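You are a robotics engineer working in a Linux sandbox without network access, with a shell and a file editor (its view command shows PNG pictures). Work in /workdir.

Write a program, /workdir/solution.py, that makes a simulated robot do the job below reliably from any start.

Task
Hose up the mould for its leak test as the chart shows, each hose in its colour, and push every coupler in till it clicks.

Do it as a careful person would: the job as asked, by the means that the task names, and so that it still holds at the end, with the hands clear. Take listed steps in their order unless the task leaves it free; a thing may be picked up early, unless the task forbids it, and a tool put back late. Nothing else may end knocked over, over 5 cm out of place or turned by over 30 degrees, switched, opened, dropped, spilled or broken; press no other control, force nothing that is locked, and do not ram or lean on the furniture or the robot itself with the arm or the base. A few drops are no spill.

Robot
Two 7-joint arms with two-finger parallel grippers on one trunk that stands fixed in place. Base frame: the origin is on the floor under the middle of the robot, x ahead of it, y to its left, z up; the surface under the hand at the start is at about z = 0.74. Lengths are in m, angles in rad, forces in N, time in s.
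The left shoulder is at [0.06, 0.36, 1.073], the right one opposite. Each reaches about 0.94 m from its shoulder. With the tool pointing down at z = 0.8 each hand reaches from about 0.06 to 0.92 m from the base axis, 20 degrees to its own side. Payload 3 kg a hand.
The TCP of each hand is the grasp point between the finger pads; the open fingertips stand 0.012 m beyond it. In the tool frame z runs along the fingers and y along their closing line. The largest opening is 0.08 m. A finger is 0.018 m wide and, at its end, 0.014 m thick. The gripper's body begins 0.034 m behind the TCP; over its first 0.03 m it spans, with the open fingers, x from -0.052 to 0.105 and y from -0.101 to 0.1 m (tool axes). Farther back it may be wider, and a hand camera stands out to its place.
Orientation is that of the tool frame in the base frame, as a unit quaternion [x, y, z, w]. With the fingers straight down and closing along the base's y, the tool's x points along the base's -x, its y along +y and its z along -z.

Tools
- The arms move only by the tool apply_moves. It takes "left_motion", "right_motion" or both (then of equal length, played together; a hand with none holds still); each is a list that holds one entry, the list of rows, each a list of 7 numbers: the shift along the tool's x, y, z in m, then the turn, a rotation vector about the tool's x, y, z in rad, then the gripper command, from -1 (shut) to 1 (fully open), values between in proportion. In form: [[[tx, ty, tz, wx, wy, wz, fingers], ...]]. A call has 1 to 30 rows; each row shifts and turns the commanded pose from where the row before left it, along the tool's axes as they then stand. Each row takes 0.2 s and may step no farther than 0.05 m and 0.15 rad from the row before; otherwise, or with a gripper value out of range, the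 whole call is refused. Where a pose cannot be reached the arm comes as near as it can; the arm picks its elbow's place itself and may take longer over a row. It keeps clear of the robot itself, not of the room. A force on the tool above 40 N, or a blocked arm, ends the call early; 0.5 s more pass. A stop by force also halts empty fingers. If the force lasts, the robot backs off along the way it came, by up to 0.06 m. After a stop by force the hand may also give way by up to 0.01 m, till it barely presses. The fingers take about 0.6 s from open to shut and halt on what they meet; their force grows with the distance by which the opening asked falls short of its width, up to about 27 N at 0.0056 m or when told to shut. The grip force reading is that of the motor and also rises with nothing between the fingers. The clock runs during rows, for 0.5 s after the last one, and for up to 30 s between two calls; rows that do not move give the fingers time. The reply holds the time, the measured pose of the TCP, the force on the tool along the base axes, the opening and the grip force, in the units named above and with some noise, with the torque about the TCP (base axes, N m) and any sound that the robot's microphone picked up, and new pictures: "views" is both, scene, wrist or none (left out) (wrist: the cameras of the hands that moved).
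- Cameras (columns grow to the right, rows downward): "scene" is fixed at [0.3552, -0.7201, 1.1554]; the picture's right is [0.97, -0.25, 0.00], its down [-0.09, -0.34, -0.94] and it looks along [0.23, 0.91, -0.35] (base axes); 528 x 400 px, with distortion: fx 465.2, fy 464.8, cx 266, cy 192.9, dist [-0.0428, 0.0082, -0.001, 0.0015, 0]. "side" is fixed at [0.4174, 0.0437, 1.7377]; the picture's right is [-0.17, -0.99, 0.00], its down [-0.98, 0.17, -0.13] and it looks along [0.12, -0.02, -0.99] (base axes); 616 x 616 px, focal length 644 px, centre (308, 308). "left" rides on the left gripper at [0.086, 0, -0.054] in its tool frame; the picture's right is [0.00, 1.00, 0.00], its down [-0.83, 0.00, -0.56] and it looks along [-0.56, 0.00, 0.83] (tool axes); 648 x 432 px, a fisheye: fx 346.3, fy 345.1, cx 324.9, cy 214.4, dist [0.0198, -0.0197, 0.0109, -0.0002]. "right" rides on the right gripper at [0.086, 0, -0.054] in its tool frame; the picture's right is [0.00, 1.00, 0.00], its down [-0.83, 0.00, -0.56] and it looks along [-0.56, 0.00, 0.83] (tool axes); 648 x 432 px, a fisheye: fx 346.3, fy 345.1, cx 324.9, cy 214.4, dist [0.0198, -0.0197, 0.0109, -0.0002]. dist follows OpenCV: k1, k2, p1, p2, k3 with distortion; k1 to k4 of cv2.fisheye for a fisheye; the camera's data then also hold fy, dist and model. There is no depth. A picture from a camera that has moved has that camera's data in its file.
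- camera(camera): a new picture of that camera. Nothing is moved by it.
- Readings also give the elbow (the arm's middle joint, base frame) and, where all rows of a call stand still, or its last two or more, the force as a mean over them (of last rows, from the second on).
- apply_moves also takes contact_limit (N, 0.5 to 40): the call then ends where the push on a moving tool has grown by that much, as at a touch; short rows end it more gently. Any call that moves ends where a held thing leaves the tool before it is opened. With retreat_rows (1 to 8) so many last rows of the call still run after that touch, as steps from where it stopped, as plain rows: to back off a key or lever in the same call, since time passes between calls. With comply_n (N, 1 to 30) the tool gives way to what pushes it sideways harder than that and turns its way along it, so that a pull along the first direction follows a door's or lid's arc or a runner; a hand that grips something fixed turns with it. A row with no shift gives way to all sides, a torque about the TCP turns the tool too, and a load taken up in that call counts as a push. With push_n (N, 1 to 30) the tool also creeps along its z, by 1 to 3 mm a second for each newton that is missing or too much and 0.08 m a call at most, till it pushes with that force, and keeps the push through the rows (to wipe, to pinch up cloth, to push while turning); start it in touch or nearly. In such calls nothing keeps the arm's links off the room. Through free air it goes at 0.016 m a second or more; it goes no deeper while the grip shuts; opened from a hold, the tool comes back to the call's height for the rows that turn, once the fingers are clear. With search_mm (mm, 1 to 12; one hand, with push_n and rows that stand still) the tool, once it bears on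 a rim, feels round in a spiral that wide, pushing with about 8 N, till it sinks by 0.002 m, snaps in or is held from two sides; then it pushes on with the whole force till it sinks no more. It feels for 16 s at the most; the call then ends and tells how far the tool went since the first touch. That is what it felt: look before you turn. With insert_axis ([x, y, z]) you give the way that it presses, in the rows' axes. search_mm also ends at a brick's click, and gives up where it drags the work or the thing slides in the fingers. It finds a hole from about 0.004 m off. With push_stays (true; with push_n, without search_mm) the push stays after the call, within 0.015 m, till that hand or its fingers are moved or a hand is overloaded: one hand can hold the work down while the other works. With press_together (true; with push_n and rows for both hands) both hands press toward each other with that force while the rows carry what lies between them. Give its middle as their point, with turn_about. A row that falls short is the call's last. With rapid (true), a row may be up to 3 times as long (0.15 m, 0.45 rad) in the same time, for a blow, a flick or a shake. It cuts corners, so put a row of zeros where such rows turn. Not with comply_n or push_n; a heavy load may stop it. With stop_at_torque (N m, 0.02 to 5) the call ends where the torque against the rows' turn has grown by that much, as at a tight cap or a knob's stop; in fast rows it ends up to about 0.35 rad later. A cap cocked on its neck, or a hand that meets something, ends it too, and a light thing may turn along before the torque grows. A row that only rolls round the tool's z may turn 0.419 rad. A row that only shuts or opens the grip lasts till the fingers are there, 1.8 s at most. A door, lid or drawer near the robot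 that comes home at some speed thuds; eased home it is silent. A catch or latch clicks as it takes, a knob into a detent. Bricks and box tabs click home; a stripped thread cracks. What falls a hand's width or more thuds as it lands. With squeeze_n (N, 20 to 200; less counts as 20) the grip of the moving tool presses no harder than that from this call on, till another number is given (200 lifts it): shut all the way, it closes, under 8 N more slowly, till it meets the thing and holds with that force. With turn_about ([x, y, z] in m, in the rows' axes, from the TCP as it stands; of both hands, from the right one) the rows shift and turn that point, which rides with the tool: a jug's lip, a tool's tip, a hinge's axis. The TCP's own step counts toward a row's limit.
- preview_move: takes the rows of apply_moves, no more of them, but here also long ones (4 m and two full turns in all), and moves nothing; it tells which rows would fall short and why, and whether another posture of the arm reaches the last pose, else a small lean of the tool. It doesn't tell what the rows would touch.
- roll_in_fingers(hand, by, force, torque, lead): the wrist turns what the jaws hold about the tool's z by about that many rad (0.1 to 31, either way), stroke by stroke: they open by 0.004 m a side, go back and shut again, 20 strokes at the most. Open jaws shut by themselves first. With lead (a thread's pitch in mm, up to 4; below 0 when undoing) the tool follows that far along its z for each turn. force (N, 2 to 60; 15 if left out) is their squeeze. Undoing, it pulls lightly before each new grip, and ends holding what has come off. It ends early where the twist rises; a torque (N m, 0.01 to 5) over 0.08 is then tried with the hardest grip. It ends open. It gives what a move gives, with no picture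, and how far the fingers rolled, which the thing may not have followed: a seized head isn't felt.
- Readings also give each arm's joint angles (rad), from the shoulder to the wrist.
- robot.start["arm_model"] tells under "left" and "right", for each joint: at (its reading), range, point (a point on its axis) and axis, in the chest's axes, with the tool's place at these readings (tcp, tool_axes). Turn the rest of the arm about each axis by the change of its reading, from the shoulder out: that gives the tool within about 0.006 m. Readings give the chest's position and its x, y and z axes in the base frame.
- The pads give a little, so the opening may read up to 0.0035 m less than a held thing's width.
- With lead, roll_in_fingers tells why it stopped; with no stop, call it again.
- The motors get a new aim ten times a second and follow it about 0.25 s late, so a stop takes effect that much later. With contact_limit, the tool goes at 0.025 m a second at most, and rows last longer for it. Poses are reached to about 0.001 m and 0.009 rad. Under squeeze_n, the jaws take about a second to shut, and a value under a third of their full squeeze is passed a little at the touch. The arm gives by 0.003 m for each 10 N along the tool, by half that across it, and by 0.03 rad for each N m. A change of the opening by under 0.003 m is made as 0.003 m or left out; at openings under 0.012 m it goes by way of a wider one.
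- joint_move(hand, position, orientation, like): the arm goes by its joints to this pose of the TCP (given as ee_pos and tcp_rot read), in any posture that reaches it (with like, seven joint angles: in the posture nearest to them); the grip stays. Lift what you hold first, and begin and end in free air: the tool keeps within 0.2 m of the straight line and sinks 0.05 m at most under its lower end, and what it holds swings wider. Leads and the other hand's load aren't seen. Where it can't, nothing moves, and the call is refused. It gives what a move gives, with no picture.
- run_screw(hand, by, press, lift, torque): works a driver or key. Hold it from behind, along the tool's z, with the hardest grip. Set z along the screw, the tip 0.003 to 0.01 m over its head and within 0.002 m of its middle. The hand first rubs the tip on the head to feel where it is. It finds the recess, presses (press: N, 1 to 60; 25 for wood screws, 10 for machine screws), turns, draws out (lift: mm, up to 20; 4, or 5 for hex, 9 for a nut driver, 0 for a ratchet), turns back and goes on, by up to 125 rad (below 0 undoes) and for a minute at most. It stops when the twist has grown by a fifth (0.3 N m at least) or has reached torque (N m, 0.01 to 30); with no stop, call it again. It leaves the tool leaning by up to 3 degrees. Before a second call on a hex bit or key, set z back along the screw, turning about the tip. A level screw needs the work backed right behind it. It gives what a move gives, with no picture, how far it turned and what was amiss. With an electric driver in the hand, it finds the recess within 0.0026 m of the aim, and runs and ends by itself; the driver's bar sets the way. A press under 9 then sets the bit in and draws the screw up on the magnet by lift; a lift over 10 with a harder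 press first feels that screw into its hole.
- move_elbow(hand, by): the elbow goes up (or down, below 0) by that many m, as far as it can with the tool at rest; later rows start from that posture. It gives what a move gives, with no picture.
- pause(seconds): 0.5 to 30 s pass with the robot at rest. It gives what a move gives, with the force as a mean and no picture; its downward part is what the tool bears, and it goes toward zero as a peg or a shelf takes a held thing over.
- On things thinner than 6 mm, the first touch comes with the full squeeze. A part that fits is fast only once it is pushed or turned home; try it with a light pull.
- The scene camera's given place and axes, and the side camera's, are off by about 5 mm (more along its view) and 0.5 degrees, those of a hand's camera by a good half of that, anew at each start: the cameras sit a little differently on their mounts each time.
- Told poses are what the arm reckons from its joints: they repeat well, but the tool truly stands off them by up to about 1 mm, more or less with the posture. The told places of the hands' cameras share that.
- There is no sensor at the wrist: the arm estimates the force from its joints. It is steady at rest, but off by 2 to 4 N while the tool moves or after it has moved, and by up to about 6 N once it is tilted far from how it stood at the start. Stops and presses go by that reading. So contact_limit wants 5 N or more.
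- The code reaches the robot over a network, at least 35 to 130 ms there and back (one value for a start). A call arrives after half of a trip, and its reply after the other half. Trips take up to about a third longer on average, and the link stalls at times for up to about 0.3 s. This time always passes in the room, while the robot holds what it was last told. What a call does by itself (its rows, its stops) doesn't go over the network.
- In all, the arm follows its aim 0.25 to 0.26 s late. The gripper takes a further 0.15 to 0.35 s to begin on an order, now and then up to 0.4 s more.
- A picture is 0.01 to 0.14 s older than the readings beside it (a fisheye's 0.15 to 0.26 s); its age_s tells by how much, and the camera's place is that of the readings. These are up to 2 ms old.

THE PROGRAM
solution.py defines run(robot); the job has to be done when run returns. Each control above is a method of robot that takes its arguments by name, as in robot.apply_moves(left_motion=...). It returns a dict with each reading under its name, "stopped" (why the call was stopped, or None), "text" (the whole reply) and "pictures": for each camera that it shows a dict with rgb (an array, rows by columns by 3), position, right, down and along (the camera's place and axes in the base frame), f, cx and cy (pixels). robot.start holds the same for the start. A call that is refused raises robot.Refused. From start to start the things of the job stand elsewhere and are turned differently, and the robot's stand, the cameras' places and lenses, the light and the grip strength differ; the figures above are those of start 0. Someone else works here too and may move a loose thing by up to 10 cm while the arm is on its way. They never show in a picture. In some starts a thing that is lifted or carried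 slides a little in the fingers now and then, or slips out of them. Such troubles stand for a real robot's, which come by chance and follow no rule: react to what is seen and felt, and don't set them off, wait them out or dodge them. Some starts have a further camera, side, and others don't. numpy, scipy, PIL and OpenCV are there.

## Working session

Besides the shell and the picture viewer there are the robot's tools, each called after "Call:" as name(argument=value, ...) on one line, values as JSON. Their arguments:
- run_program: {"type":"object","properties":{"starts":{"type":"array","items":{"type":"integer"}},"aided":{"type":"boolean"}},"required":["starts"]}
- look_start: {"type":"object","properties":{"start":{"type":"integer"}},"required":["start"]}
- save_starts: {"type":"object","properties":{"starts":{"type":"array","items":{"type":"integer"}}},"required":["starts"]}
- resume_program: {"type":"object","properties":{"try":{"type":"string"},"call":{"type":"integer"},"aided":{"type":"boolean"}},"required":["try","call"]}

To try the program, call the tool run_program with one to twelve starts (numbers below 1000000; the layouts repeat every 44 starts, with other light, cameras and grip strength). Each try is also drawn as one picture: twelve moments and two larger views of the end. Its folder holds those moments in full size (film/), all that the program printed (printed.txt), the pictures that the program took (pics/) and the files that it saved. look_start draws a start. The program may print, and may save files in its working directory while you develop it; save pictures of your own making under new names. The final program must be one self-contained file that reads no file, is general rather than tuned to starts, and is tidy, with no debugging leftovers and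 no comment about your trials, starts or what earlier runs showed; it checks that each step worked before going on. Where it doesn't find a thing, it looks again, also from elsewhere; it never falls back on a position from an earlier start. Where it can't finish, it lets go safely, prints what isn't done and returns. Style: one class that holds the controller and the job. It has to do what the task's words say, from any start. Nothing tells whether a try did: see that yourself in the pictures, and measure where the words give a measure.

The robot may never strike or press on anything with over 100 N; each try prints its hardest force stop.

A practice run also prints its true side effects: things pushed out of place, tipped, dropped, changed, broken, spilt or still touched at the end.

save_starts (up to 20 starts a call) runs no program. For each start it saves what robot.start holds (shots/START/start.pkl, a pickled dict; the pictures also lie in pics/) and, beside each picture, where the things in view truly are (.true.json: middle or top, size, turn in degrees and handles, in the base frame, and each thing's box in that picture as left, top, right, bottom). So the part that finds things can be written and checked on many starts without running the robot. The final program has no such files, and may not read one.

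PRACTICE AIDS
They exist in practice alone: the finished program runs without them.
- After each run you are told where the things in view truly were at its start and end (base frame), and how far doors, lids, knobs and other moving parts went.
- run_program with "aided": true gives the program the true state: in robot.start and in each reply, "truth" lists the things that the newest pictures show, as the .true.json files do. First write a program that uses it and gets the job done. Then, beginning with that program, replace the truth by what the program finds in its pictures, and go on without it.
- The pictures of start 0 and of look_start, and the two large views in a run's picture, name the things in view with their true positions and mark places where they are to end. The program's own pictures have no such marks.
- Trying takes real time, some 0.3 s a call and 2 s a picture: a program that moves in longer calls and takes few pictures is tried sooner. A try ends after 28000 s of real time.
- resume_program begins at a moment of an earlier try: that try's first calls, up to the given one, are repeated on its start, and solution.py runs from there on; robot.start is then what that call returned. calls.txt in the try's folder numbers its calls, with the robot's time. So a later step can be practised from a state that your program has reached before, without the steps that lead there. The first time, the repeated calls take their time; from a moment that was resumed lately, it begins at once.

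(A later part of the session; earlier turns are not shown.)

```bash
cd /workdir && cat src/30_camera.py src/40_rig.py
```

```text
    # ------------------------------------------------------------------ cameras

    def look(self, hand, eye, target, yaw=0.0, roll=0.0):
        """Takes a picture with the hand's camera at the eye point, dipped toward the target."""
        sight = np.subtract(target, eye)
        dip = np.arctan2(-sight[2], sight @ heading(yaw))
        tool = tool_axes(yaw, CAMERA_DIP - dip, roll)
        reply = self.free_move(hand, [(eye - tool @ CAMERA_IN_TOOL, tool)], rest=2, views="wrist")
        return self.view(hand, reply)

    def view(self, hand, reply):
        """The hand's picture in a reply, with its colour maps."""
        picture = reply["pictures"][hand]
        told = np.array([picture["right"], picture["down"], picture["along"]], float).T
        smooth = cv2.GaussianBlur(picture["rgb"].astype(np.float32), (0, 0), 0.6)
        logs = np.log(smooth + 8.0)
        warm, cold = logs[..., 0] - logs[..., 1], logs[..., 2] - logs[..., 1]
        view = SimpleNamespace(
            hand=hand, picture=picture, smooth=smooth, opening=self.width(hand),
            warm=warm - np.median(warm), cold=cold - np.median(cold),
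            told=(np.array(picture["position"], float), Rotation.from_matrix(told).as_matrix()))
        return self.place_view(view, self.mount[hand], self.frame[hand])

    @staticmethod
    def place_view(view, mount, frame):
        """Sets the camera's pose in the rig frame from its told pose and its error on the mount."""
        (place, axes), (origin, rig) = view.told, frame
        view.eye = (place + axes @ mount[:3] - origin) @ rig
        view.axes = rig.T @ axes @ turn(mount[3:])
        return view

    @staticmethod
    def project(view, points):
        """Columns and rows of points in a fisheye picture, and the pixels that a metre spans there."""
        lens = view.picture
        local = (points - view.eye) @ view.axes
        across = np.hypot(local[..., 0], local[..., 1]) + 1e-12
        angle = np.minimum(np.arctan2(across, local[..., 2]), 1.4)
        k1, k2, k3, k4 = lens["dist"]
        square = angle * angle
        gain = angle * (1 + square * (k1 + square * (k2 + square * (k3 + square * k4)))) / across
        return (lens["cx"] + lens["f"] * gain * local[..., 0], lens["cy"] + lens["fy"] * gain * local[..., 1],
                lens["f"] / np.hypot(across, local[..., 2]))

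    @staticmethod
    def pixels(image, columns, rows, outside=0.0):
        """Values of an image at pixel places of any shape."""
        count, pad = columns.size, -columns.size % 512
        places = [np.pad(v.ravel().astype(np.float32), (0, pad)).reshape(-1, 512) for v in (columns, rows)]
        values = cv2.remap(image, *places, cv2.INTER_LINEAR, borderValue=(outside,) * 4)
        return values.reshape(count + pad, -1)[:count].reshape(columns.shape + image.shape[2:])

    def sample(self, view, image, points, outside=0.0):
        return self.pixels(image, *self.project(view, points)[:2], outside)

    # ------------------------------------------------------------------ finding the rig

    def rough_rig(self, views):
        """The rig's frame from the manifold's coloured labels and the brass rings, within a centimetre."""
        cell = 0.002
        ahead, aside = np.meshgrid(np.arange(0.45, 1.0, cell), np.arange(-0.55, 0.55, cell), indexing="ij")
        grid = np.stack([ahead, aside, 0 * ahead], -1)
        around = heading(np.pi / 2, np.arange(8) * np.pi / 4)
        rings = blue = red = 0.0
        for view in views:
            ring, outer = (np.array([self.sample(view, -view.cold, grid + PORT_HEIGHT * Z + radius * way)
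                                     for way in around]) for radius in (0.0068, 0.014))
            middle = self.sample(view, -view.cold, grid + PORT_HEIGHT * Z)
            rise = np.sort(ring, 0)[:5].mean(0) - np.maximum(middle, np.sort(outer, 0)[4:].mean(0))
            rings = np.maximum(rings, np.clip(rise / 0.15, 0, 1))
            labels = grid + LABEL_HEIGHT * Z
            blue = np.maximum(blue, np.clip(self.sample(view, view.cold - view.warm, labels) / 0.5, 0, 1))
            red = np.maximum(red, np.clip(self.sample(view, view.warm, labels) / 0.4 - 0.5, 0, 1))
        rings = cv2.GaussianBlur(cv2.dilate(rings, np.ones((7, 7), np.uint8)), (0, 0), 1.5)
        labels = cv2.blur(blue - red, (13, 13))
        marks = [(rings, 1.0, offset) for offset in PORTS.values()]
        marks += [(labels, 3.0 if name.startswith("IN") else -3.0, offset)
                  for name, offset in PORTS.items() if name.startswith(("IN", "OUT"))]
        best = None
        for yaw in np.radians(np.arange(-30.0, 30.5)):
            score = sum(weight * cv2.warpAffine(
                image, np.float32([[1, 0, -offset * np.cos(yaw) / cell], [0, 1, offset * np.sin(yaw) / cell]]),
                image.shape[::-1]) for image, weight, offset in marks)
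            peak = np.unravel_index(score.argmax(), score.shape)
            if best is None or score[peak] > best[0]:
                best = score[peak], grid[peak] + TABLE_LEVEL * Z, turn(yaw * Z)
        return best[1:]

    def spot_port(self, view, name, reach):
        """Pixel of a port's middle if its ring shows within reach of where it should be, else None."""
        cell, half = 0.0004, 28
        middle = np.array([0.0, PORTS[name], PORT_HEIGHT])
        if unit(middle - view.eye)[0] < 0.45:
            return None
        steps = np.arange(-half - int(reach / cell), half + int(reach / cell) + 1) * cell
        patch = middle + steps[None, :, None] * Y + steps[:, None, None] * Z
        columns, rows, _ = self.project(view, patch)
        if np.isnan(self.pixels(view.cold, columns, rows, np.nan)).any():
            return None
        radius = np.hypot(*np.mgrid[-half:half + 1, -half:half + 1]) * cell
        ring = cv2.GaussianBlur(((radius > 0.005) & (radius < 0.009)).astype(np.float32), (0, 0), 1.5)
        bore = cv2.GaussianBlur((radius > 0.0045).astype(np.float32), (0, 0), 1.5)
        ring_match = cv2.matchTemplate(self.pixels(-view.cold, columns, rows), ring, cv2.TM_CCOEFF_NORMED)
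        bore_match = cv2.matchTemplate(self.pixels(view.smooth[..., 0], columns, rows), bore, cv2.TM_CCOEFF_NORMED)
        score = ring_match + bore_match
        row, column = np.unravel_index(score.argmax(), score.shape)
        if min(row, column) == 0 or max(row, column) == len(score) - 1:
            return None
        if ring_match[row, column] < 0.6 or bore_match[row, column] < 0.5:
            return None
        found = patch[row + half, column + half].copy()
        for axis, (low, top, high) in ((1, score[row, column - 1:column + 2]), (2, score[row - 1:row + 2, column])):
            found[axis] += cell * 0.5 * (low - high) / (low - 2 * top + high)
        return np.array(self.project(view, found)[:2])

    def fit_rig(self, hand, views):
        """Fits the rig's frame and the camera's error on its mount to the ports; tells how many fit."""
        def frame_of(values):
            return values[:3], turn(values[3:6])

        def misses(values):
            found = []
            for view, ports, seen in sightings:
                self.place_view(view, values[6:], frame_of(values))
                found.append(np.stack(self.project(view, ports)[:2], -1) - seen)
            return np.concatenate(found)

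        def residuals(values):
            level = [(values[2] - TABLE_LEVEL) / 0.003, values[3] / 0.002, values[4] / 0.0002]
            return np.r_[misses(values).ravel(), level, values[6:9] / 0.006, values[9:] / 0.008]

        origin, axes = self.frame[hand]
        values = np.r_[origin, Rotation.from_matrix(axes).as_rotvec(), self.mount[hand]]
        for reach in (0.016, 0.005):
            sightings = []
            for view in views:
                self.place_view(view, values[6:], frame_of(values))
                seen = {name: self.spot_port(view, name, reach) for name in PORTS}
                names = [name for name in PORTS if seen[name] is not None]
                if names:
                    sightings.append((view, np.array([[0.0, PORTS[name], PORT_HEIGHT] for name in names]),
                                      np.array([seen[name] for name in names])))
            if not sightings:
                return 0
            values = least_squares(residuals, values, loss="soft_l1", x_scale=0.001).x
        self.frame[hand], self.mount[hand] = frame_of(values), values[6:]
        return int((np.linalg.norm(misses(values), axis=1) < 1.5).sum())

    def find_rig(self):
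        """Finds the rig with both hands' cameras and calibrates each of them on its ports."""
        for back, height, aside in ((0.40, 0.26, 0.2), (0.46, 0.32, 0.25), (0.34, 0.24, 0.3)):
            views = []
            for hand, side in HANDS.items():
                self.frame[hand], self.mount[hand] = (TABLE_LEVEL * Z, np.eye(3)), np.zeros(6)
                eye = np.array([back, side * aside, height])
                views.append(self.look(hand, eye, [back + 0.3, eye[1], PORT_HEIGHT]))
            self.frame = dict.fromkeys(HANDS, self.rough_rig(views))
            self.park("right")
            if all(self.calibrate(hand) for hand in HANDS):
                return True
        return False

    def calibrate(self, hand):
        """Looks at the ports from several sides; true if the fit explains enough of them."""
        origin, axes = self.frame[hand]
        middle = HANDS[hand] * 0.12 - 0.5 * (origin @ axes)[1]
        views, fitting = [], 0
        for back, aside, height, yaw, roll, aim in (
                (0.19, 0.0, 0.22, 0.0, 0.0, 0.04), (0.16, 0.1, 0.19, -0.55, 0.0, 0.04),
                (0.17, 0.0, 0.20, 0.0, -0.4, 0.04), (0.17, 0.0, 0.14, 0.0, 0.0, 0.04),
                (0.17, 0.0, 0.20, 0.0, 0.4, 0.04), (0.16, -0.1, 0.19, 0.55, 0.0, 0.04),
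                (0.15, 0.0, 0.19, 0.0, 0.0, -0.02)):
            eye = np.array([-back, middle + aside, height])
            views.append(self.look(hand, eye, [0.0, middle, aim], yaw, roll))
            if len(views) in (2, 7):
                fitting = self.fit_rig(hand, views)
                if fitting < 2 * len(views):
                    break
        self.park(hand)
        return fitting >= 14
```

```bash
cd /workdir && cat src/50_see.py
```

```text
    # ------------------------------------------------------------------ seeing hoses and couplers

    @staticmethod
    def add_shares(view):
        """Adds each pixel's share of each colour, its depth inside that colour and whether it is seen."""
        bright = cv2.morphologyEx(view.smooth.max(-1), cv2.MORPH_OPEN, np.ones((5, 5), np.uint8))
        around = cv2.blur(cv2.medianBlur(np.uint8(view.smooth.mean(-1)), 91), (15, 15)) + 1.0
        red = ramp(view.warm + 0.4 * view.cold, 0.2, 0.65)
        blue = ramp(view.cold - view.warm, 0.25, 0.7)
        brass = ramp(-view.cold - 0.35 * np.maximum(view.warm, 0), 0.12, 0.4)
        black = ramp(bright / around - view.cold, 0.62, 0.34) * np.clip(1 - 2 * (red + blue + brass), 0, 1)
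        rows, columns = np.indices(bright.shape)
        seen = (rows < 304) | (np.abs(columns - view.picture["cx"]) < 1600 * view.opening - 25)
        seen &= rows < 400
        view.seen = np.float32(seen * ramp(np.abs(columns - view.picture["cx"]), 350, 150))
        shares = np.float32(np.dstack([red, blue, black, brass]))
        view.shares = shares * view.seen[..., None]
        view.depths = np.dstack([cv2.distanceTransform(inside, cv2.DIST_L2, 5)
                                 - cv2.distanceTransform(1 - inside, cv2.DIST_L2, 5) - inside + 0.5
                                 for inside in np.uint8(shares.transpose(2, 0, 1) > 0.5)]).astype(np.float32)
        return view

    @staticmethod
    def nearest(views, y):
        return sorted(views, key=lambda view: abs(view.eye[1] - y))[:5]

    def likeness(self, views, poses, colour):
        """How well couplers of a colour at poses of (x, y, z, yaw, pitch) fit the pictures, up to 1."""
        along, out, angle, coloured, brassy = COUPLER_SPOTS.T
        middles, axes = poses[:, None, :3], heading(poses[:, None, 3], poses[:, None, 4])
        channel, wanted = COLOURS.index(colour), np.maximum(coloured, 0) + np.maximum(brassy, 0)
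        total, count = 0.0, 0.3 * wanted.sum()
        for view in views:
            side = unit(np.cross(axes, view.eye - middles))
            spots = (middles + along[:, None] * axes + (out * np.sin(angle))[:, None] * side
                     + (out * np.cos(angle))[:, None] * np.cross(side, axes))
            columns, rows, _ = self.project(view, spots)
            outside = ~within_blocks(spots)
            shares = self.pixels(view.shares, columns, rows) * outside[..., None]
            covered = np.delete(shares[..., :3], channel, -1).max(-1)
            total = total + shares[..., channel] @ coloured + shares[..., 3] @ brassy + 0.3 * covered @ wanted
            count = count + (self.pixels(view.seen, columns, rows) * outside) @ wanted
        return total / count

    def fit_coupler(self, views, pose, colour, spread=(0.003, 0.003, 0.003, 0.12, 0.12)):
        """The coupler that fits the pictures best near a pose."""
        random, spread, views = np.random.default_rng(0), np.array(spread), self.nearest(views, pose[1])
        for _ in range(9):
            tried = pose + random.normal(size=(120, 5)) * spread
            lowest = SLEEVE_RADIUS + 0.005 * np.abs(tried[:, 4])
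            tried[:, 2] = np.maximum(tried[:, 2], lowest)
            score = self.likeness(views, tried, colour)
            score -= 0.1 * np.abs(tried[:, 4]) + 6 * np.minimum(tried[:, 2] - lowest, 0.003)
            best = tried[np.argsort(-score)[:14]]
            pose, spread = best.mean(0), 0.35 * spread + 0.75 * best.std(0)
        score = self.likeness(views, pose[None], colour)[0]
        if pose[2] < SLEEVE_RADIUS + 0.003:
            # Flat on the table a coupler can only dip, and light from above makes its tip seem higher.
            pose[4] = min(1.3 * (pose[4] - 0.01), 0.0)
        return SimpleNamespace(colour=colour, pose=pose, middle=pose[:3], yaw=pose[3], axis=heading(*pose[3:]),
                               score=score, port=None, mate=None)

    def loose_couplers(self, views):
        """The couplers that lie on the table or on each other, found by their brass."""
        grid = np.mgrid[-0.32:0.07:0.003, -0.35:0.36:0.003, 0.008:0.033:0.008].reshape(3, -1).T
        grid = grid[~within_blocks(grid, 0.002)]
        brass, seen = 0.0, 0.5
        for view in views:
            columns, rows, _ = self.project(view, grid)
            brass = brass + self.pixels(view.shares[..., 3].copy(), columns, rows)
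            seen = seen + self.pixels(view.seen, columns, rows)
        share = brass / seen - 4 * (grid[:, 2] - SLEEVE_RADIUS)
        seeds = []
        for spot in grid[share > 0.45][np.argsort(-share[share > 0.45])]:
            if all(np.linalg.norm((spot - seed) * [1, 1, 0.6]) > 0.005 for seed in seeds):
                seeds.append(spot)
        yaws = np.linspace(-np.pi, np.pi, 28, endpoint=False)
        poses = np.array([[*(seed - along * heading(yaw)), yaw, 0.0]
                          for seed in seeds[:250] for yaw in yaws for along in (0.008, 0.021)]).reshape(-1, 5)
        if len(poses) == 0:
            return []
        fits = []
        for colour in COLOURS:
            score = self.likeness(views, poses, colour)
            while score.max() > 0.3:
                pose = poses[score.argmax()]
                fits.append(self.fit_coupler(views, pose, colour))
                for taken in (pose, fits[-1].pose):
                    score[np.linalg.norm(poses[:, :2] - taken[:2], axis=1) < 0.011] = 0.0
        return fits

    def port_coupler(self, views, name):
        """The coupler that best fits what shows in line with a port."""
        poses = np.array([[x, PORTS[name], PORT_HEIGHT, 0.0, 0.0] for x in np.arange(-0.026, -0.008, 0.001)])
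        scores = {colour: self.likeness(views, poses, colour) for colour in COLOURS}
        colour = max(COLOURS, key=lambda key: scores[key].max())
        coupler = self.fit_coupler(views, poses[scores[colour].argmax()], colour, (0.001, 0.0, 0.0, 0.0, 0.0))
        coupler.port = name
        return coupler

    def find_couplers(self, views):
        """All couplers that the pictures show."""
        fits = self.loose_couplers(views) + [self.port_coupler(views, name) for name in PORTS]
        couplers = []
        for fit in sorted(fits, key=lambda fit: -fit.score - 0.2 * bool(fit.port)):
            collar = fit.middle + 0.008 * fit.axis
            if fit.score > 0.42 and not within_blocks(fit.middle) and all(
                    np.linalg.norm(((other.middle + along * other.axis) - collar) * [1, 1, 0.5]) > 0.011
                    for other in couplers for along in (-0.006, 0.008)):
                couplers.append(fit)
        return couplers

    def hose_likeness(self, views, points, colour):
        """How well the middle of a hose of a colour at these points fits the pictures, up to 1."""
        channel, total, count = COLOURS.index(colour), 0.0, 0.3
        for view in views:
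            columns, rows, scale = self.project(view, points)
            depths, seen = self.pixels(view.depths, columns, rows), self.pixels(view.seen, columns, rows)
            fit = np.clip(depths[:, channel] / (scale * HOSE_RADIUS), -1.5, 0.9)
            total = total + seen * np.where(depths.max(1) > 0, np.maximum(fit, 0.1), fit)
            count = count + seen
        return total / count

    def trace(self, views, coupler, others):
        """Follows the hose from a coupler; gives its likeliest course and the best one to each other.

        The course is None where no hose leaves the coupler.
        """
        step = TRACE_STEP
        bends = np.array([(yaw, pitch) for yaw in (0, -0.1, 0.1, -0.24, 0.24, -0.45, 0.45)
                          for pitch in (0, -0.14, 0.14)])
        courses = (coupler.middle + REAR * coupler.axis)[None, None]
        ways, scores = np.array([[coupler.yaw + np.pi, -coupler.pose[4]]]), np.zeros(1)
        arrivals, likeliest = {}, None
        for count in range(1, int(1.1 * HOSE_LENGTH / step)):
            parents = np.repeat(np.arange(len(ways)), len(bends))
            bend = np.tile(bends, (len(ways), 1))
            ways = ways[parents] + bend
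            points = courses[parents, -1] + step * heading(*ways.T)
            ways[points[:, 2] < HOSE_RADIUS, 1] = 0.0
            points[:, 2] = np.maximum(points[:, 2], HOSE_RADIUS)
            scores = (scores[parents] + self.hose_likeness(views, points, coupler.colour)
                      - bend ** 2 @ [2.0, 4.0] - 0.4 * ways[:, 1] ** 2 - 1.5 * points[:, 2])
            order = np.argsort(-scores)
            cells = np.floor(np.c_[points / [0.003, 0.003, 0.004], ways / [0.25, 0.3]]) @ 101.0 ** np.arange(5)
            kept = order[np.sort(np.unique(cells[order], return_index=True)[1])[:260]]
            courses = np.concatenate([courses[parents[kept]], points[kept, None]], 1)
            ways, scores = ways[kept], scores[kept]
            if count == 12 and scores[0] < -0.4 * count and not coupler.port:
                return None, {}
            if count * step <= HOSE_LENGTH:
                likeliest = courses[0]
            for index, other in enumerate(others):
                miss = np.linalg.norm(courses[:, -1] - other.middle - REAR * other.axis, axis=1)
                merit = (scores / count - 12 * miss - 4 * abs(count * step - HOSE_LENGTH)
                         - 0.5 * (1 - heading(*ways.T) @ other.axis))
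                if merit.max() > arrivals.get(index, (0.0,))[0]:
                    arrivals[index] = merit.max(), courses[merit.argmax()]
        return likeliest, arrivals

    def read_scene(self, views):
        """The couplers in the pictures, each with the course of its hose and, if found, its mate."""
        views = [self.add_shares(view) for view in views]
        couplers, links = self.find_couplers(views), []
        for coupler in couplers:
            others = [other for other in couplers if other is not coupler and other.colour == coupler.colour]
            coupler.course, arrivals = self.trace(self.nearest(views, coupler.middle[1]), coupler, others)
            links += [(merit, coupler, others[index], course) for index, (merit, course) in arrivals.items()]
        for merit, coupler, other, course in sorted(links, key=lambda link: -link[0]):
            if coupler.mate is None and other.mate is None and other.course is not None:
                coupler.mate, coupler.course, coupler.merit = other, course, merit
                other.mate, other.course, other.merit = coupler, course[::-1], merit
        return [coupler for coupler in couplers if coupler.course is not None]

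    def survey(self, askew=0):
        """Looks over the whole table with both hands; each value of askew gives other viewpoints."""
        views, offset = [], 0.04 * np.sin(2.0 * askew)
        for hand, side in HANDS.items():
            self.opening[hand] = 0.08
            places = [(y + offset, (index + askew) % 2) for index, y in enumerate(np.arange(-0.26, 0.32, 0.08))]
            for y, far in places[::-int(side)]:
                if self.hand_for(y) == hand:
                    eye, dip = ((-0.25, y, 0.29), 1.19) if far else ((-0.16, y, 0.22), 1.17)
                    views.append(self.look(hand, np.array(eye), eye + heading(0.0, -dip)))
            self.park(hand)
        return self.read_scene(views)
```

```bash
cd /workdir && cat src/60_plan.py src/70_act.py
```

```text
    # ------------------------------------------------------------------ choosing a grasp

    @staticmethod
    def beads(coupler):
        """A coupler and its share of the hose as balls: place, radius, stiffness, distance from its middle."""
        along = np.arange(TIP - 0.002, REAR, -0.004)
        radii = np.select([along > COLLAR_FRONT, along > SLEEVE_REAR], [NIPPLE_RADIUS, SLEEVE_RADIUS], FERRULE_RADIUS)
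        course = coupler.course[:len(coupler.course) // 2 + 1] if coupler.mate else coupler.course
        steps = np.arange(0, len(course) - 0.9, 0.5)
        hose = np.array([np.interp(steps, np.arange(len(course)), values) for values in course.T]).T
        places = np.r_[coupler.middle + along[:, None] * coupler.axis, hose]
        behind = np.r_[-along, -REAR + TRACE_STEP * steps]
        stiffness = 150 * (0.059 / np.maximum(behind + REAR, 0.018)) ** 3 if coupler.port else 0 * behind
        return np.c_[places, np.r_[radii, HOSE_RADIUS + 0 * steps], np.maximum(stiffness, 60), behind]

    def strain(self, hand, place, tool):
        """Grows from 0 to 1 as a pose of the tool nears the end of the arm's reach."""
        origin, axes = self.frame[hand]
        flange = origin + axes @ (place - 0.207 * tool[:, 2])
        return ramp(np.linalg.norm(flange - SHOULDER * [1, HANDS[hand], 1]), 0.775, 0.805)

    def plan_grasp(self, hand, coupler, scene, behind=ON_SLEEVE, port=None):
        """The grasp at one of these distances behind a coupler's middle that has the least in its way."""
        own = self.beads(coupler)
        others = [self.beads(other) for other in scene if other is not coupler] + self.snags
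        best = SimpleNamespace(cost=np.inf)
        for rank, distance in enumerate(behind):
            if distance > own[-3, 5]:
                break
            front, point, rear = (np.array([np.interp(distance + shift, own[:, 5], values) for values in own[:, :3].T])
                                  for shift in (-0.006, 0.0, 0.006))
            yaw = np.arctan2(*(front - rear)[1::-1])
            balls = np.concatenate([own] + others)
            held = np.arange(len(balls)) < len(own)
            held &= np.abs(balls[:, 5] - distance) < 0.03
            near = np.linalg.norm(balls[:, :3] - point, axis=1) < 0.14
            for skew, tilt in product((0, -0.14, 0.14, -0.28, 0.28, -0.42, 0.42), (0.35, 0.24, 0.44)):
                tool = tool_axes(yaw + skew, tilt + np.clip(coupler.pose[4], -0.1, 0.1) * (distance < 0.02))
                place = point + 0.007 * Z
                place[2] = max(place[2], GRASP_HEIGHT - 0.001 * (distance > -REAR))
                cost = 0.9 * abs(skew) + abs(tilt - 0.35) + 0.04 * rank + 4 * self.strain(hand, place, tool)
                if port:
                    cost += 4 * self.strain(hand, np.array([-0.023, PORTS[port], 0.05]), tool_axes(0.0, tilt))
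                if cost < best.cost:
                    grasp = self.fit_fingers(place, tool, balls[near], held[near])
                    if cost + grasp.cost < best.cost:
                        best = grasp
                        best.cost += cost
                        best.hand, best.coupler, best.behind = hand, coupler, distance
        return best

    @staticmethod
    def fit_fingers(place, tool, balls, held):
        """The best opening, sideways offset and slant of the way in for a tool that grasps at a place."""
        outline = place + HAND_OUTLINE @ tool.T
        for right, left, height in BLOCKS:
            if np.any((outline[:, 0] > -0.002) & (outline[:, 2] < height + 0.002)
                      & (outline[:, 1] > right - 0.012) & (outline[:, 1] < left + 0.012)):
                return SimpleNamespace(cost=np.inf)
        gaps = cKDTree(outline).query(balls[:, :3])[0] - balls[:, 3]
        brushing = 100 * np.maximum(0.004 - gaps, 0).max()
        local = (balls[:, :3] - place) @ tool
        close = (np.abs(local[:, 0]) < 0.014 + balls[:, 3]) & (local[:, 2] < 0.012 + balls[:, 3])
        (x, y, z), radii, stiffness, held = local[close].T, balls[close, 3], balls[close, 4], held[close]
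        options = np.array(list(product((0.03, 0.025, 0.021, 0.038), (0, -0.003, 0.003, -0.006, 0.006),
                                        (0, -0.012, 0.012))))
        opening, offset, slant = options.T[..., None]
        beside = np.abs(x) - 0.009
        passing = np.abs(y - offset - slant * ramp(0.012 - z, 0.014, 0.028))
        across = np.abs(passing - opening / 2 - 0.007) - 0.007
        gaps = (np.hypot(np.maximum(across, 0), np.maximum(beside, 0)) + np.minimum(np.maximum(across, beside), 0)
                - radii)
        landing = 400 * np.maximum(np.where(held, 0.004, 0.003) - gaps, 0) * np.where(held, 0.6, 1)
        level = ramp(beside - radii, 0.002, -0.001) * ~held
        pinching = 4.0 * level * (passing < opening / 2 + 0.007)
        outer = opening / 2 + 0.014 + 0.012 * ramp(z, 0.003, -0.035)
        pushing = level * stiffness * np.maximum(outer + radii - np.abs(y - offset), 0) / 7
        costs = (np.maximum(landing, pinching).max(1, initial=0) + pushing.max(1, initial=0)
                 + np.abs(options - [0.03, 0, 0]) @ [8, 40, 20])
        opening, offset, slant = options[costs.argmin()]
        return SimpleNamespace(cost=costs.min() + brushing, place=place + offset * tool[:, 1], tool=tool,
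                               opening=opening, slant=slant * tool[:, 1])

    # ------------------------------------------------------------------ handling a hose

    @staticmethod
    def way_out(grasp, length):
        """The poses by which the fingers leave a grasp, ending that far up along the tool."""
        return [(grasp.place + share * grasp.slant - rise * grasp.tool[:, 2], grasp.tool)
                for share, rise in ((0, 0.014), (1, 0.028), (1, length))]

    def take(self, grasp):
        """Grasps as planned if the coupler still lies there; true if the fingers then hold what they should."""
        hand, coupler = grasp.hand, grasp.coupler
        low, middle, over = self.way_out(grasp, 0.075)
        self.opening[hand] = grasp.opening
        reply = self.free_move(hand, [(over[0] + 0.09 * Z, grasp.tool), over], rest=2, views="wrist")
        if reply["stopped"] or not self.still_there(self.view(hand, reply), grasp):
            return False
        last = [(grasp.place + rise * Z, grasp.tool) for rise in (0.003, 0.002, 0.001, 0.0)]
        self.free_move(hand, [middle, low] + last, step=0.01, contact_limit=12)
        if self.pose(hand)[0][2] > grasp.place[2] + 0.0025:
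            self.note_snag(grasp)
        else:
            self.set_fingers(hand, 0.0)
            on_sleeve = grasp.behind < -SLEEVE_REAR
            if (0.0132 < self.width(hand) < 0.0165) if on_sleeve else (0.003 < self.width(hand) < 0.011):
                grasp.tip = (coupler.middle + TIP * coupler.axis - self.pose(hand)[0]) @ grasp.tool
                return True
            self.note_snag(grasp)
            self.set_fingers(hand, grasp.opening)
        self.free_move(hand, [middle, over], step=0.02)
        return False

    def still_there(self, view, grasp):
        """Whether a close picture shows the coupler or hose where the survey had it."""
        views, coupler = [self.add_shares(view)], grasp.coupler
        if grasp.behind > -SLEEVE_REAR:
            beads = self.beads(coupler)
            points = beads[np.abs(beads[:, 5] - grasp.behind) < 0.02, :3]
            return self.hose_likeness(views, points, coupler.colour).mean() > 0.0
        found = self.fit_coupler(views, coupler.pose, coupler.colour, (0.003, 0.002, 0.0, 0.05, 0.0))
        shift = (found.middle - coupler.middle) @ turn(coupler.yaw * Z)
        return found.score > 0.3 and abs(shift[0]) < 0.005 and abs(shift[1]) < 0.003

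    def note_snag(self, grasp):
        """Marks where the fingertips came down in vain, so that the next grasp is another."""
        tips = [grasp.place + 0.01 * grasp.tool[:, 2] + side * (grasp.opening / 2 + 0.012) * grasp.tool[:, 1]
                for side in (-1, 1)]
        self.snags.append(np.array([[*tip, 0.0, 0.0, 1.0] for tip in tips]))

    def holds(self, hand):
        return self.width(hand) > 0.003

    def let_go(self, hand, opening=0.026):
        """Opens the fingers and draws them straight out."""
        self.aim[hand] = self.base_pose(hand)
        self.set_fingers(hand, opening)
        place, tool = self.pose(hand)
        self.free_move(hand, [(place - 0.07 * tool[:, 2], tool)], step=0.02)

    @staticmethod
    def level(grasp):
        """The tool's axes that point the held coupler at the faces, and the way from the tool to its tip."""
        pitch = grasp.coupler.pose[4] if grasp.behind < -SLEEVE_REAR else 0.0
        tilt = np.arccos(-grasp.tool[2, 2])
        tool = tool_axes(0.0, tilt - pitch)
        rise = (grasp.tool @ grasp.tip)[2] - (grasp.behind + TIP) * np.sin(pitch)
        return tool, np.array([grasp.behind + TIP + rise * np.sin(pitch), 0.0, rise])

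    def swing(self, grasp, y, height):
        """Lifts the held end till the other one hangs below it, and lays that one down again beside y."""
        tool, place = self.level(grasp)[0], self.pose(grasp.hand)[0]
        short = grasp.behind - ON_SLEEVE[0]
        ahead = -0.085 + 0.065 * ramp(height, 0.15, 0.3) - 0.5 * short
        back, height = min(place[0] - 0.02, -0.07 - short), height - 0.6 * short
        way = self.way_out(grasp, 0.04) if np.linalg.norm(place - grasp.place) < 0.01 else []
        way += [(np.array([back, place[1], height]), grasp.tool), (np.array([ahead, y, height]), tool),
                (np.array([-0.095 - short, y, 0.13]), tool), (np.array([-0.075 - short, y, CARRY_HEIGHT]), tool)]
        return not self.move(grasp.hand, way, step=0.018)["stopped"] and self.holds(grasp.hand)

    def put_down(self, grasp, x, y):
        """Sets the held end on the table, its coupler's middle at x and y, and lets go."""
        hand, (tool, _), x = grasp.hand, self.level(grasp), x - grasp.behind
        if self.holds(hand):
            place = self.pose(hand)[0]
            self.free_move(hand, [(np.array([min(place[0], -0.055), place[1], max(place[2], CARRY_HEIGHT)]), tool),
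                                  (np.array([x, y, CARRY_HEIGHT]), tool)], step=0.018)
            self.move(hand, [(np.array([x, y, GRASP_HEIGHT + 0.0005]), tool)], step=0.01, contact_limit=10)
        self.let_go(hand)

    def insert(self, grasp, port):
        """Brings the held coupler before a port and pushes it in; true if it clicked."""
        hand, (tool, tip) = grasp.hand, self.level(grasp)
        front = np.array([-0.008, PORTS[port], PORT_HEIGHT]) - tip
        place = self.pose(hand)[0]
        way = [(np.array([min(place[0], front[0] - 0.007), place[1], CARRY_HEIGHT]), tool),
               (np.array([front[0] - 0.007, front[1], CARRY_HEIGHT]), tool), (front - 0.003 * X, tool)]
        if self.move(hand, way, step=0.014, rest=2)["stopped"]:
            return False
        for rise in (0.0, 0.003, -0.003):
            if not self.holds(hand) or np.linalg.norm(self.pose(hand)[0] - front) > 0.009:
                break
            self.free_move(hand, [(front + rise * Z + ahead * X, tool) for ahead in (0.0, 0.018)],
                           step=0.005, contact_limit=7)
            if self.push_home(grasp, port, front[2]):
                return True
            place, turned = self.pose(hand)
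            self.free_move(hand, [(np.array([front[0], *place[1:]]), turned), (front - 0.003 * X, tool)],
                           step=0.008, rest=2)
        return False

    def depth(self, grasp):
        """How far the held coupler's tip is past the faces."""
        return self.pose(grasp.hand)[0][0] + grasp.behind + TIP

    def push_home(self, grasp, port, height):
        """Feels for the bore if need be, then pushes and rocks the held coupler; true if it clicked.

        With a level coupler the tool would meet the bore at that height; a miss shows the coupler's pitch.
        """
        hand, still, leaning = grasp.hand, [[0.0] * 6], np.zeros(2)
        self.heard = ""
        if self.holds(hand) and self.depth(grasp) < 0.005:
            self.send(hand, still * 5, push_n=23, search_mm=7, insert_axis=self.pose(hand)[1][0].tolist())
        dip = (self.pose(hand)[0][2] - height) / (grasp.behind + TIP)
        for lean in [leaning, *(ROCKING + [np.clip(dip, -0.25, 0.25), 0.0])]:
            if "snap" in self.heard or not self.holds(hand) or not 0.004 < self.depth(grasp) < 0.021:
                break
            (pitch, yaw), leaning = lean - leaning, lean
            place, tool = self.pose(hand)
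            spin = np.array([0.0, -pitch, yaw]) @ tool
            pivot = (np.array([0.005, PORTS[port], PORT_HEIGHT]) - place) @ tool
            self.send(hand, [[0.0, 0.0, 0.0, *(spin / 3)]] * 3 + still * 3, push_n=23,
                      insert_axis=tool[0].tolist(), turn_about=pivot.tolist())
        place, tool = self.pose(hand)
        if self.force(hand)[0] < -8:
            self.move(hand, [(place + 0.00012 * self.force(hand)[0] * X, tool)])
        if "snap" in self.heard:
            self.clicked.add(port)
        return "snap" in self.heard

    def plug(self, grasp, port, hose):
        """Takes a coupler to a port of its hose; if the other end is loose too, it is laid down to wait."""
        hand, coupler = grasp.hand, grasp.coupler
        first = not (coupler.mate and coupler.mate.port) and port == hose.first
        if not self.take(grasp):
            return
        if first:
            ready = self.swing(grasp, hose.wait - np.sign(hose.wait - PORTS[port]) * HANGING_GAP, hose.lift)
        else:
            ready = not self.move(hand, self.way_out(grasp, 0.055), step=0.014)["stopped"]
        if ready and self.insert(grasp, port):
            self.let_go(hand)
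        elif first and self.holds(hand):
            self.swing(grasp, hose.spot, HANGING_HEIGHT)
            self.put_down(grasp, -0.09, hose.spot)
        else:
            self.put_down(grasp, min(coupler.middle[0], -0.06), coupler.middle[1])

    def lay_out(self, grasp, y):
        """Takes a hose by one end, lifts it clear of the others and lays it down with that end at y."""
        if self.take(grasp):
            place, tool = self.pose(grasp.hand)
            if grasp.coupler.port:
                self.move(grasp.hand, [(place - 0.03 * X, tool)], step=0.005)
                self.clicked.discard(grasp.coupler.port)
            self.swing(grasp, y, HANGING_HEIGHT)
            self.put_down(grasp, -0.09, y)

    def drag(self, grasp, shift):
        """Draws a hose over the table by that shift."""
        if self.take(grasp):
            lifted = grasp.place + 0.012 * Z
            self.move(grasp.hand, [(lifted, grasp.tool)], step=0.006)
            self.move(grasp.hand, [(lifted + shift, grasp.tool), (lifted + shift - 0.008 * Z, grasp.tool)],
                      step=0.01, contact_limit=9)
            self.let_go(grasp.hand, 0.02)

    def press(self, grasp):
        """Pushes a coupler home that already sits in its port."""
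        if self.take(grasp):
            self.push_home(grasp, grasp.coupler.port, grasp.place[2])
            if self.depth(grasp) > SEATED + TIP - 0.002:
                self.clicked.add(grasp.coupler.port)
            self.let_go(grasp.hand)
```

```bash
cd /workdir && cat src/80_job.py; cat dev/build.py dev/ed.py dev/spy.py dev/sum.py dev/top.py
```

```text
    # ------------------------------------------------------------------ the job

    @staticmethod
    def handedness(coupler):
        """1 for the left end of a hose's bend, -1 for the right end."""
        steps = np.diff(coupler.course[::2, :2], axis=0)
        ways = np.unwrap(np.arctan2(steps[:, 1], steps[:, 0]))
        return 1.0 if ways[-1] > ways[0] else -1.0

    def is_tidy(self, coupler, lane, scene):
        """Whether a loose hose lies in its lane, untwisted, across no other and pointing at the faces."""
        if coupler.mate is None:
            return False
        own = cKDTree(np.r_[self.beads(coupler), self.beads(coupler.mate)][:, :2])
        for other in scene:
            loose = other.mate and not other.port and not other.mate.port
            if loose and coupler is not other and coupler is not other.mate:
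                if own.query(self.beads(other)[:, :2])[0].min() < 0.003:
                    return False
        across = np.r_[coupler.course[:, 1], coupler.middle[1], coupler.mate.middle[1]]
        gap = self.handedness(coupler) * (coupler.middle - coupler.mate.middle) @ heading(coupler.yaw + np.pi / 2)
        return (lane[0] < across.min() and across.max() < lane[1] and gap > 0.02
                and max(abs(coupler.yaw), abs(coupler.mate.yaw)) < 0.8)

    def loose_hoses(self, scene, waiting):
        """For each hose of the chart that is still waiting, the ends of a loose hose, the first end first."""
        found = {}
        for colour in COLOURS:
            ends = [c for c in scene if c.colour == colour and not c.port and not (c.mate and c.mate.port)]
            hoses = [[c, c.mate] for c in ends if c.mate and c.middle[1] < c.mate.middle[1]]
            wanted = [hose for hose in waiting if hose.colour == colour]
            single = [c for c in ends if not c.mate]
            if len(hoses) < len(wanted) and len(single) in (1, 2):
                hoses.append(single)
            hoses.sort(key=lambda pair: np.mean([c.middle[1] for c in pair]))
            if len(hoses) == 1:
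                wanted.sort(key=lambda hose: abs(hose.spot - hoses[0][0].middle[1]))
            for hose, pair in zip(wanted, hoses):
                side = np.sign(hose.wait - PORTS[hose.first])
                found[hose.first] = sorted(pair, key=lambda c: side * (self.handedness(c) if c.mate else c.middle[1]))
        return found

    def attempt(self, kind, hose, limit):
        """Counts an attempt unless that many have been made."""
        self.tries[kind, hose.first] += 1
        return self.tries[kind, hose.first] <= limit

    def tidy(self, hose, ends, scene):
        """Lays a loose hose out in its lane, by its upper leg if they cross; false if no part is free."""
        side, choices = np.sign(hose.wait - PORTS[hose.first]), []
        heights = [end.course[:16, 2].mean() for end in ends]
        for index, end in enumerate(ends):
            y = hose.spot + index * side * HANGING_GAP
            beneath = heights[index] < max(heights) - 0.003 and self.tries["tidy", hose.first] != 2
            for extra, behind in ((0.0, ON_SLEEVE), (0.8, ON_HOSE)):
                grasp = self.plan_grasp(self.hand_for((end.middle[1] + y) / 2), end, scene, behind)
                if grasp.cost < CLEAR_GRASP:
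                    choices.append((grasp.cost + extra + 0.4 * index + 3.0 * beneath, y, grasp))
        if not choices or not self.attempt("tidy", hose, 5):
            return False
        _, y, grasp = min(choices, key=lambda choice: choice[0])
        self.lay_out(grasp, y)
        return True

    def pull_free(self, hose, end, goal, scene):
        """Draws an end that can't be grasped toward a goal by its hose; false if no part of that is free."""
        hand = self.hand_for((end.middle[1] + goal[1]) / 2)
        grasp = self.plan_grasp(hand, end, scene, ON_HOSE)
        if grasp.cost > CLEAR_GRASP + 1 or not self.attempt("drag", hose, 5):
            return False
        shift = np.append(goal - end.middle[:2], 0.0)
        shift = unit(shift) * np.clip(1.2 * np.linalg.norm(shift), 0.035, 0.08)
        self.drag(grasp, np.clip(grasp.place + shift, [-0.27, -0.265, 0], [-0.04, 0.3, 1]) - grasp.place)
        return True

    def finish_hose(self, hose, plugged, port, scene):
        """Works on a hose that is in at one end; false if nothing can be done with what was seen."""
        single = [c for c in scene if c.colour == hose.colour and not c.port and not c.mate]
        end = plugged.mate or (single[0] if len(single) == 1 else None)
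        if end is None:
            return False
        if not end.port:
            grasp = self.plan_grasp(self.hand_for((end.middle[1] + PORTS[port]) / 2), end, scene, port=port)
            if grasp.cost < CLEAR_GRASP and self.attempt("second", hose, 6):
                self.plug(grasp, port, hose)
                return True
            if self.tries["drag", hose.first] < 2 * (1 + self.tries["unplug", hose.first]):
                if self.pull_free(hose, end, np.array([-0.07, hose.wait]), scene):
                    return True
        grasp = self.plan_grasp(self.hand_for((plugged.middle[1] + hose.spot) / 2), plugged, scene)
        if grasp.cost == np.inf or not self.attempt("unplug", hose, 2):
            return False
        side = np.sign(hose.wait - PORTS[hose.first])
        self.lay_out(grasp, hose.spot + (plugged.port == hose.second) * side * HANGING_GAP)
        return True

    def start_hose(self, waiting, scene):
        """Clears the lanes, then plugs the next hose in at one end; false if nothing can be done."""
        loose = self.loose_hoses(scene, waiting)
        untidy = [hose for hose in waiting[::-1]
                  if hose.first in loose and not self.is_tidy(loose[hose.first][0], hose.lane, scene)]
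        untidy.sort(key=lambda hose: self.tries["tidy", hose.first])
        if any(self.tries["tidy", hose.first] < 3 and self.tidy(hose, loose[hose.first], scene) for hose in untidy):
            return True
        hose = waiting[0]
        if hose.first not in loose:
            return False
        end = loose[hose.first][0]
        grasp = self.plan_grasp(self.hand_for((end.middle[1] + PORTS[hose.first]) / 2), end, scene, port=hose.first)
        if grasp.cost < CLEAR_GRASP and self.attempt("first", hose, 7):
            self.plug(grasp, hose.first, hose)
            return True
        return (self.tidy(hose, loose[hose.first], scene)
                or self.pull_free(hose, end, np.array([-0.11, hose.spot]), scene))

    def faults(self, scene):
        """The hoses of the chart that are not seen to be in at both ends, clicked home."""
        ports = {coupler.port: coupler for coupler in scene if coupler.port}
        return [hose for hose in CHART if not all(
            name in ports and name in self.clicked and ports[name].colour == hose.colour
            and ports[name].middle[0] > SEATED - 0.003 for name in (hose.first, hose.second))]

    def step(self, scene, hoses):
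        """Does the next thing for these unfinished hoses; false if nothing can be done."""
        ports = {coupler.port: coupler for coupler in scene if coupler.port}
        waiting = []
        for hose in hoses:
            inside = [ports[name] for name in (hose.first, hose.second) if name in ports]
            for end in inside:
                if end.port not in self.clicked or end.middle[0] <= SEATED - 0.003:
                    grasp = self.plan_grasp(self.hand_for(end.middle[1]), end, scene)
                    if grasp.cost < np.inf and self.attempt("press", hose, 4):
                        self.press(grasp)
                        return True
            if len(inside) == 1:
                port = hose.second if inside[0].port == hose.first else hose.first
                return self.finish_hose(hose, inside[0], port, scene)
            if not inside:
                waiting.append(hose)
        return bool(waiting) and self.start_hose(waiting, scene)

    def work(self):
        """Looks and acts in turn till the job is seen to be done; gives the hoses that are not."""
        if not self.find_rig():
            return list(CHART)
        idle, given_up = 0, []
        for _ in range(60):
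            scene = self.survey(idle)
            faults = self.faults(scene)
            hoses = [hose for hose in faults if hose not in given_up]
            if not hoses:
                break
            snags = len(self.snags)
            idle = 0 if self.step(scene, hoses) else idle + 1
            if len(self.snags) == snags:
                self.snags = []
            for hand in HANDS:
                self.park(hand)
            if idle == 4:
                idle, given_up = 0, given_up + hoses[:1]
        return faults


def run(robot):
    job = HoseJob(robot)
    for hose in job.work():
        print(f"Not done: the {hose.colour} hose from {hose.first} to {hose.second}.")
import glob,sys
src=''.join(open(f).read() for f in sorted(glob.glob('/workdir/src/*.py')))
open('/workdir/dev/job.py','w').write(src)
if len(sys.argv)>1:
    extra=''.join('\n\n'+open(f'/workdir/dev/{n}.py').read() for n in sys.argv[1:] if n!='final')
    open('/workdir/solution.py','w').write(src+extra)
def sub(f,a,b):
    s=open(f).read();assert s.count(a)==1,(f,a,s.count(a));open(f,'w').write(s.replace(a,b))
def between(f,a,b,new):
    s=open(f).read();i=s.index(a);k=s.index(b,i) if b else len(s);open(f,'w').write(s[:i]+new+s[k:])
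H,I,M,C,G,S,P,A,J=['/workdir/src/'+n+'.py' for n in ('00_head','10_init','20_move','30_camera','40_rig','50_see','60_plan','70_act','80_job')]
SPY='/workdir/dev/spy.py'
import pickle, time, traceback
np.set_printoptions(precision=1, suppress=True, linewidth=170)
_LOG = open('log.txt', 'w'); _REC = open('views.pkl', 'wb')
def log(*a): print(*a, file=_LOG, flush=True)
def _c(c): return '%s%s(%.0f,%.0f,%.0f y%.0f p%.0f s%.2f)' % (c.colour[:3], '@' + c.port if c.port else '', *(c.middle * 1e3), np.degrees(c.yaw), np.degrees(c.pose[4]), c.score)
def _g(g): return 'cost %.2f' % g.cost + ('' if g.cost == np.inf else ' %s %s b%.0f at%s yaw%.0f tilt%.0f open%.0f slant%.0f' % (g.hand[0], _c(g.coupler), g.behind * 1e3, g.place * 1e3, np.degrees(np.arctan2(-g.tool[0, 1], g.tool[1, 1])), np.degrees(np.arccos(-g.tool[2, 2])), g.opening * 1e3, g.slant[1] * 1e3))
class _Count:
    def __init__(self, robot): self.r = robot; self.start = robot.start; self.n = 0; self.Refused = robot.Refused
    def __getattr__(self, k):
        def f(**kw): self.n += 1; return getattr(self.r, k)(**kw)
        return f
class Spy(HoseJob):
    calls = 0; tag = 'cal'; truth = None; cycle = 0
    def send(self, hand, rows, **options):
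        probe = 'truth' in self.robot.start and self.tag in ('insert', 'push_home', 'take') and options.get('views', 'none') == 'none'
        if probe: options['views'] = 'both'
        r = super().send(hand, rows, **options); self.calls += 1
        self.before = r[hand + '_joint angles']
        stop = r['stopped'] and ('TOUCH' if 'as was asked' in r['stopped'] else 'FORCE40' if 'passed its limit' in r['stopped'] else 'SANK' if 'sank' in r['stopped'] else 'STOP:' + r['stopped'][:130])
        if self.tag not in ('cal', 'survey', 'park') or stop or r.get('heard'):
            log('   ', self.calls, 't=%.0f' % r['t'], self.tag, hand[0], self.pose(hand)[0] * 1e3, 'F', self.force(hand), 'w%.1f' % (self.width(hand) * 1e3), stop or '', r.get('heard') or '', self.probe(hand, r) if probe else '')
        if False and 'snap' not in (r.get('heard') or ''): log('      ', r['stopped'], '|', r['text'][-260:].replace('\n', ' '))
        return r
    def probe(self, hand, r):
        o = np.round(self.frame[hand][0] / [.01, .05, .01]) * [.01, .05, .01]; o[0] = .64 + .05 * round((o[0] - .64) / .05); o[2] = .74
        p, tool = self.base_pose(hand); C = [t for t in r.get('truth') or [] if 'coupler' in t['name'] and np.linalg.norm(t['centre'] - p) < .03]
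        if not C: return 'TRUE none'
        t = min(C, key=lambda t: np.linalg.norm(t['centre'] - p)); u = heading(np.radians(t['yaw'] + 90), np.radians(90 - t['tilt'])); u = u * np.sign(u[0])
        tip = t['centre'] + TIP * u - o; name = min(PORTS, key=lambda n: abs(PORTS[n] - tip[1]))
        return 'TRUE tip%s yaw%.1f pit%.1f inhand%s' % ((tip - [0, PORTS[name], PORT_HEIGHT]) * 1e3, np.degrees(np.arctan2(u[1], u[0])), np.degrees(np.arcsin(u[2])), (t['centre'] - p) @ tool * 1e3)
    def view(self, hand, reply):
        v = super().view(hand, reply)
        p = {k: x for k, x in v.picture.items() if k != 'rgb'}
        pickle.dump(dict(call=self.calls, cycle=self.cycle, tag=self.tag, hand=hand, picture=p, frame=self.frame[hand], mount=self.mount[hand], reading={k: x for k, x in self.reading.items() if k.startswith(hand)}, truth=reply.get('truth')), _REC); _REC.flush()
        return v
    def park(self, hand):
        old = self.tag; self.tag = 'park'; n = self.robot.n; c = self.calls; super().park(hand); self.tag = old
        if self.robot.n - n > self.calls - c: log('JOINT', hand, np.round(self.before, 2).tolist(), '->', np.round(self.reading[hand + '_joint angles'], 2).tolist(), self.reading['stopped'], self.pose(hand)[0] * 1e3)
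        self.calls = self.robot.n
    def fit_rig(self, hand, views):
        n = super().fit_rig(hand, views); log('RIG', hand, len(views), n, self.frame[hand][0] * 1e3, self.mount[hand] * 1e3); return n
    def survey(self, askew=0):
        self.cycle += 1; self.tag = 'survey'; S = super().survey(askew); done = set(); out = []
        for c in sorted(S, key=lambda c: c.middle[1]):
            if id(c) in done: continue
            done |= {id(c), id(c.mate)}
            if c.port and c.mate and c.mate.port: out.append('%s=%s[%.0f %.0f s%.2f %.2f m%.2f]' % (c.port, c.mate.port, c.middle[0] * 1e3, c.mate.middle[0] * 1e3, c.score, c.mate.score, c.merit))
            else: out.append(_c(c) + ('~' + _c(c.mate) + 'm%.2f' % c.merit if c.mate else '~NONE'))
        log('SURVEY', self.cycle, 'call', self.calls, 't=%.0f' % self.reading['t'], len(S), ' | '.join(out)); return S
    def plan_grasp(self, *a, **k):
        g = super().plan_grasp(*a, **k); log('  plan', _g(g), _c(a[1]) if g.cost == np.inf else ''); return g
    def still_there(self, view, grasp):
        ok = super().still_there(view, grasp)
        if grasp.behind < .018:
            c = grasp.coupler; f = self.fit_coupler([view], c.pose, c.colour, (0.003, 0.002, 0.0, 0.05, 0.0)); log('  there', ok, (f.middle - c.middle) @ turn(c.yaw * Z) * 1e3, '%.2f' % f.score)
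        return ok
def _wrap(name, loud):
    def f(self, *a, **k):
        old = self.tag; self.tag = name
        if loud: log('ACT', self.cycle, name, _g(a[0]), a[1] * 1e3 if name == 'drag' else a[1] if len(a) > 1 else '')
        r = getattr(HoseJob, name)(self, *a, **k); self.tag = old
        if r is False: log('  FAILED', name)
        return r
    setattr(Spy, name, f)
for _n in ('plug', 'lay_out', 'drag', 'press'): _wrap(_n, True)
for _n in ('take', 'swing', 'put_down', 'insert', 'push_home', 'let_go'): _wrap(_n, False)
def run(robot):
    job = Spy(_Count(robot))
    try: left = job.work()
    except Exception: log('CRASH', traceback.format_exc()); raise
    log('END', 't=%.0f' % job.reading['t'], 'cycles', job.cycle, [h.first for h in left], ' '.join('%s%s:%d' % (k[0][0], k[1], n) for k, n in job.tries.items() if n > (k[0] in ('first', 'second'))))
import sys,re,glob
for d in sorted(glob.glob('/workdir/runs/'+sys.argv[1]),key=lambda d:int(d.split('start')[-1])):
    try: L=open(d+'/log.txt').read().split('\n')
    except FileNotFoundError: print(d,'nolog');continue
    o=[];last=''
    for l in L:
        if l.startswith('SURVEY'):
            if last=='S': o.append('.')
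            last='S'
        if l.startswith('ACT'):
            last='A';w=l.split();c=re.search(r' [lr] (\w\w\w)',l).group(1);c={'bla':'k','blu':'b','red':'r'}[c];rocks=0
            o.append(' '+(re.search(r'slant-?\d+ (.*)',l).group(1).replace(' ','') if w[2]=='plug' else w[2][0]+w[1]+c+('h' if int(re.search(r' b(\d+) ',l).group(1))>20 else '')))
        elif ' push_home ' in l and l.startswith('   '): o.append("'")
        elif 'FAILED' in l: o.append('!'+l.split()[1][0])
        elif 'there False' in l: o.append('?')
        if 'FORCE40' in l: o.append('*F40*')
        if 'STOP:' in l: o.append('*stop*')
        if l.startswith('   ') and re.search(r'thud|pop|crack',l): o.append('*'+re.search(r'thud|pop|crack',l).group(0)+'*')
        if l.startswith('END'): o.append('  => '+' '.join(l.split()[1:l.split().index([x for x in l.split() if x.endswith(']')][0])+1]))
        if l.startswith('JOINT'): o.append('j')
        if l.startswith('CRASH'): o.append(' CRASH')
    print(d.split('start')[-1]+':',''.join(o))
from rec import *
import sys
def top(R,cycle,z=.004,res=.001,box=(-.33,.07,-.33,.42)):
    S=[x for x in R if x['tag']=='survey' and x['cycle']==cycle];j,V=mk(S)
    gx,gy=np.meshgrid(np.arange(box[1],box[0],-res),np.arange(box[3],box[2],-res),indexing='ij');G=np.stack([gx,gy,0*gx+z],-1)
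    best=np.full(gx.shape,9.);im=np.zeros(gx.shape+(3,),np.uint8)
    for v in V:
        j.add_shares(v);c,r,s=j.project(v,G);ok=j.pixels(v.seen,c,r)>0.02
        d=np.where(ok,np.abs(gy-v.eye[1])+(0.2 if v.eye[2]>.25 else 0),8);m=d<best;best[m]=d[m];im[m]=np.clip(j.pixels(v.picture['rgb'],c,r)[m]*1.25,0,255)
    cv2.putText(im,str(cycle),(5,20),0,.7,(255,255,0),2);return im
if __name__=='__main__':
    R=records(glob.glob('/workdir/runs/'+sys.argv[1])[0]);cs=[int(a) for a in sys.argv[2:]]
    save('a',grid([top(R,c) for c in cs],2 if len(cs)>1 else 1),.85 if len(cs)>1 else 1.3)
```

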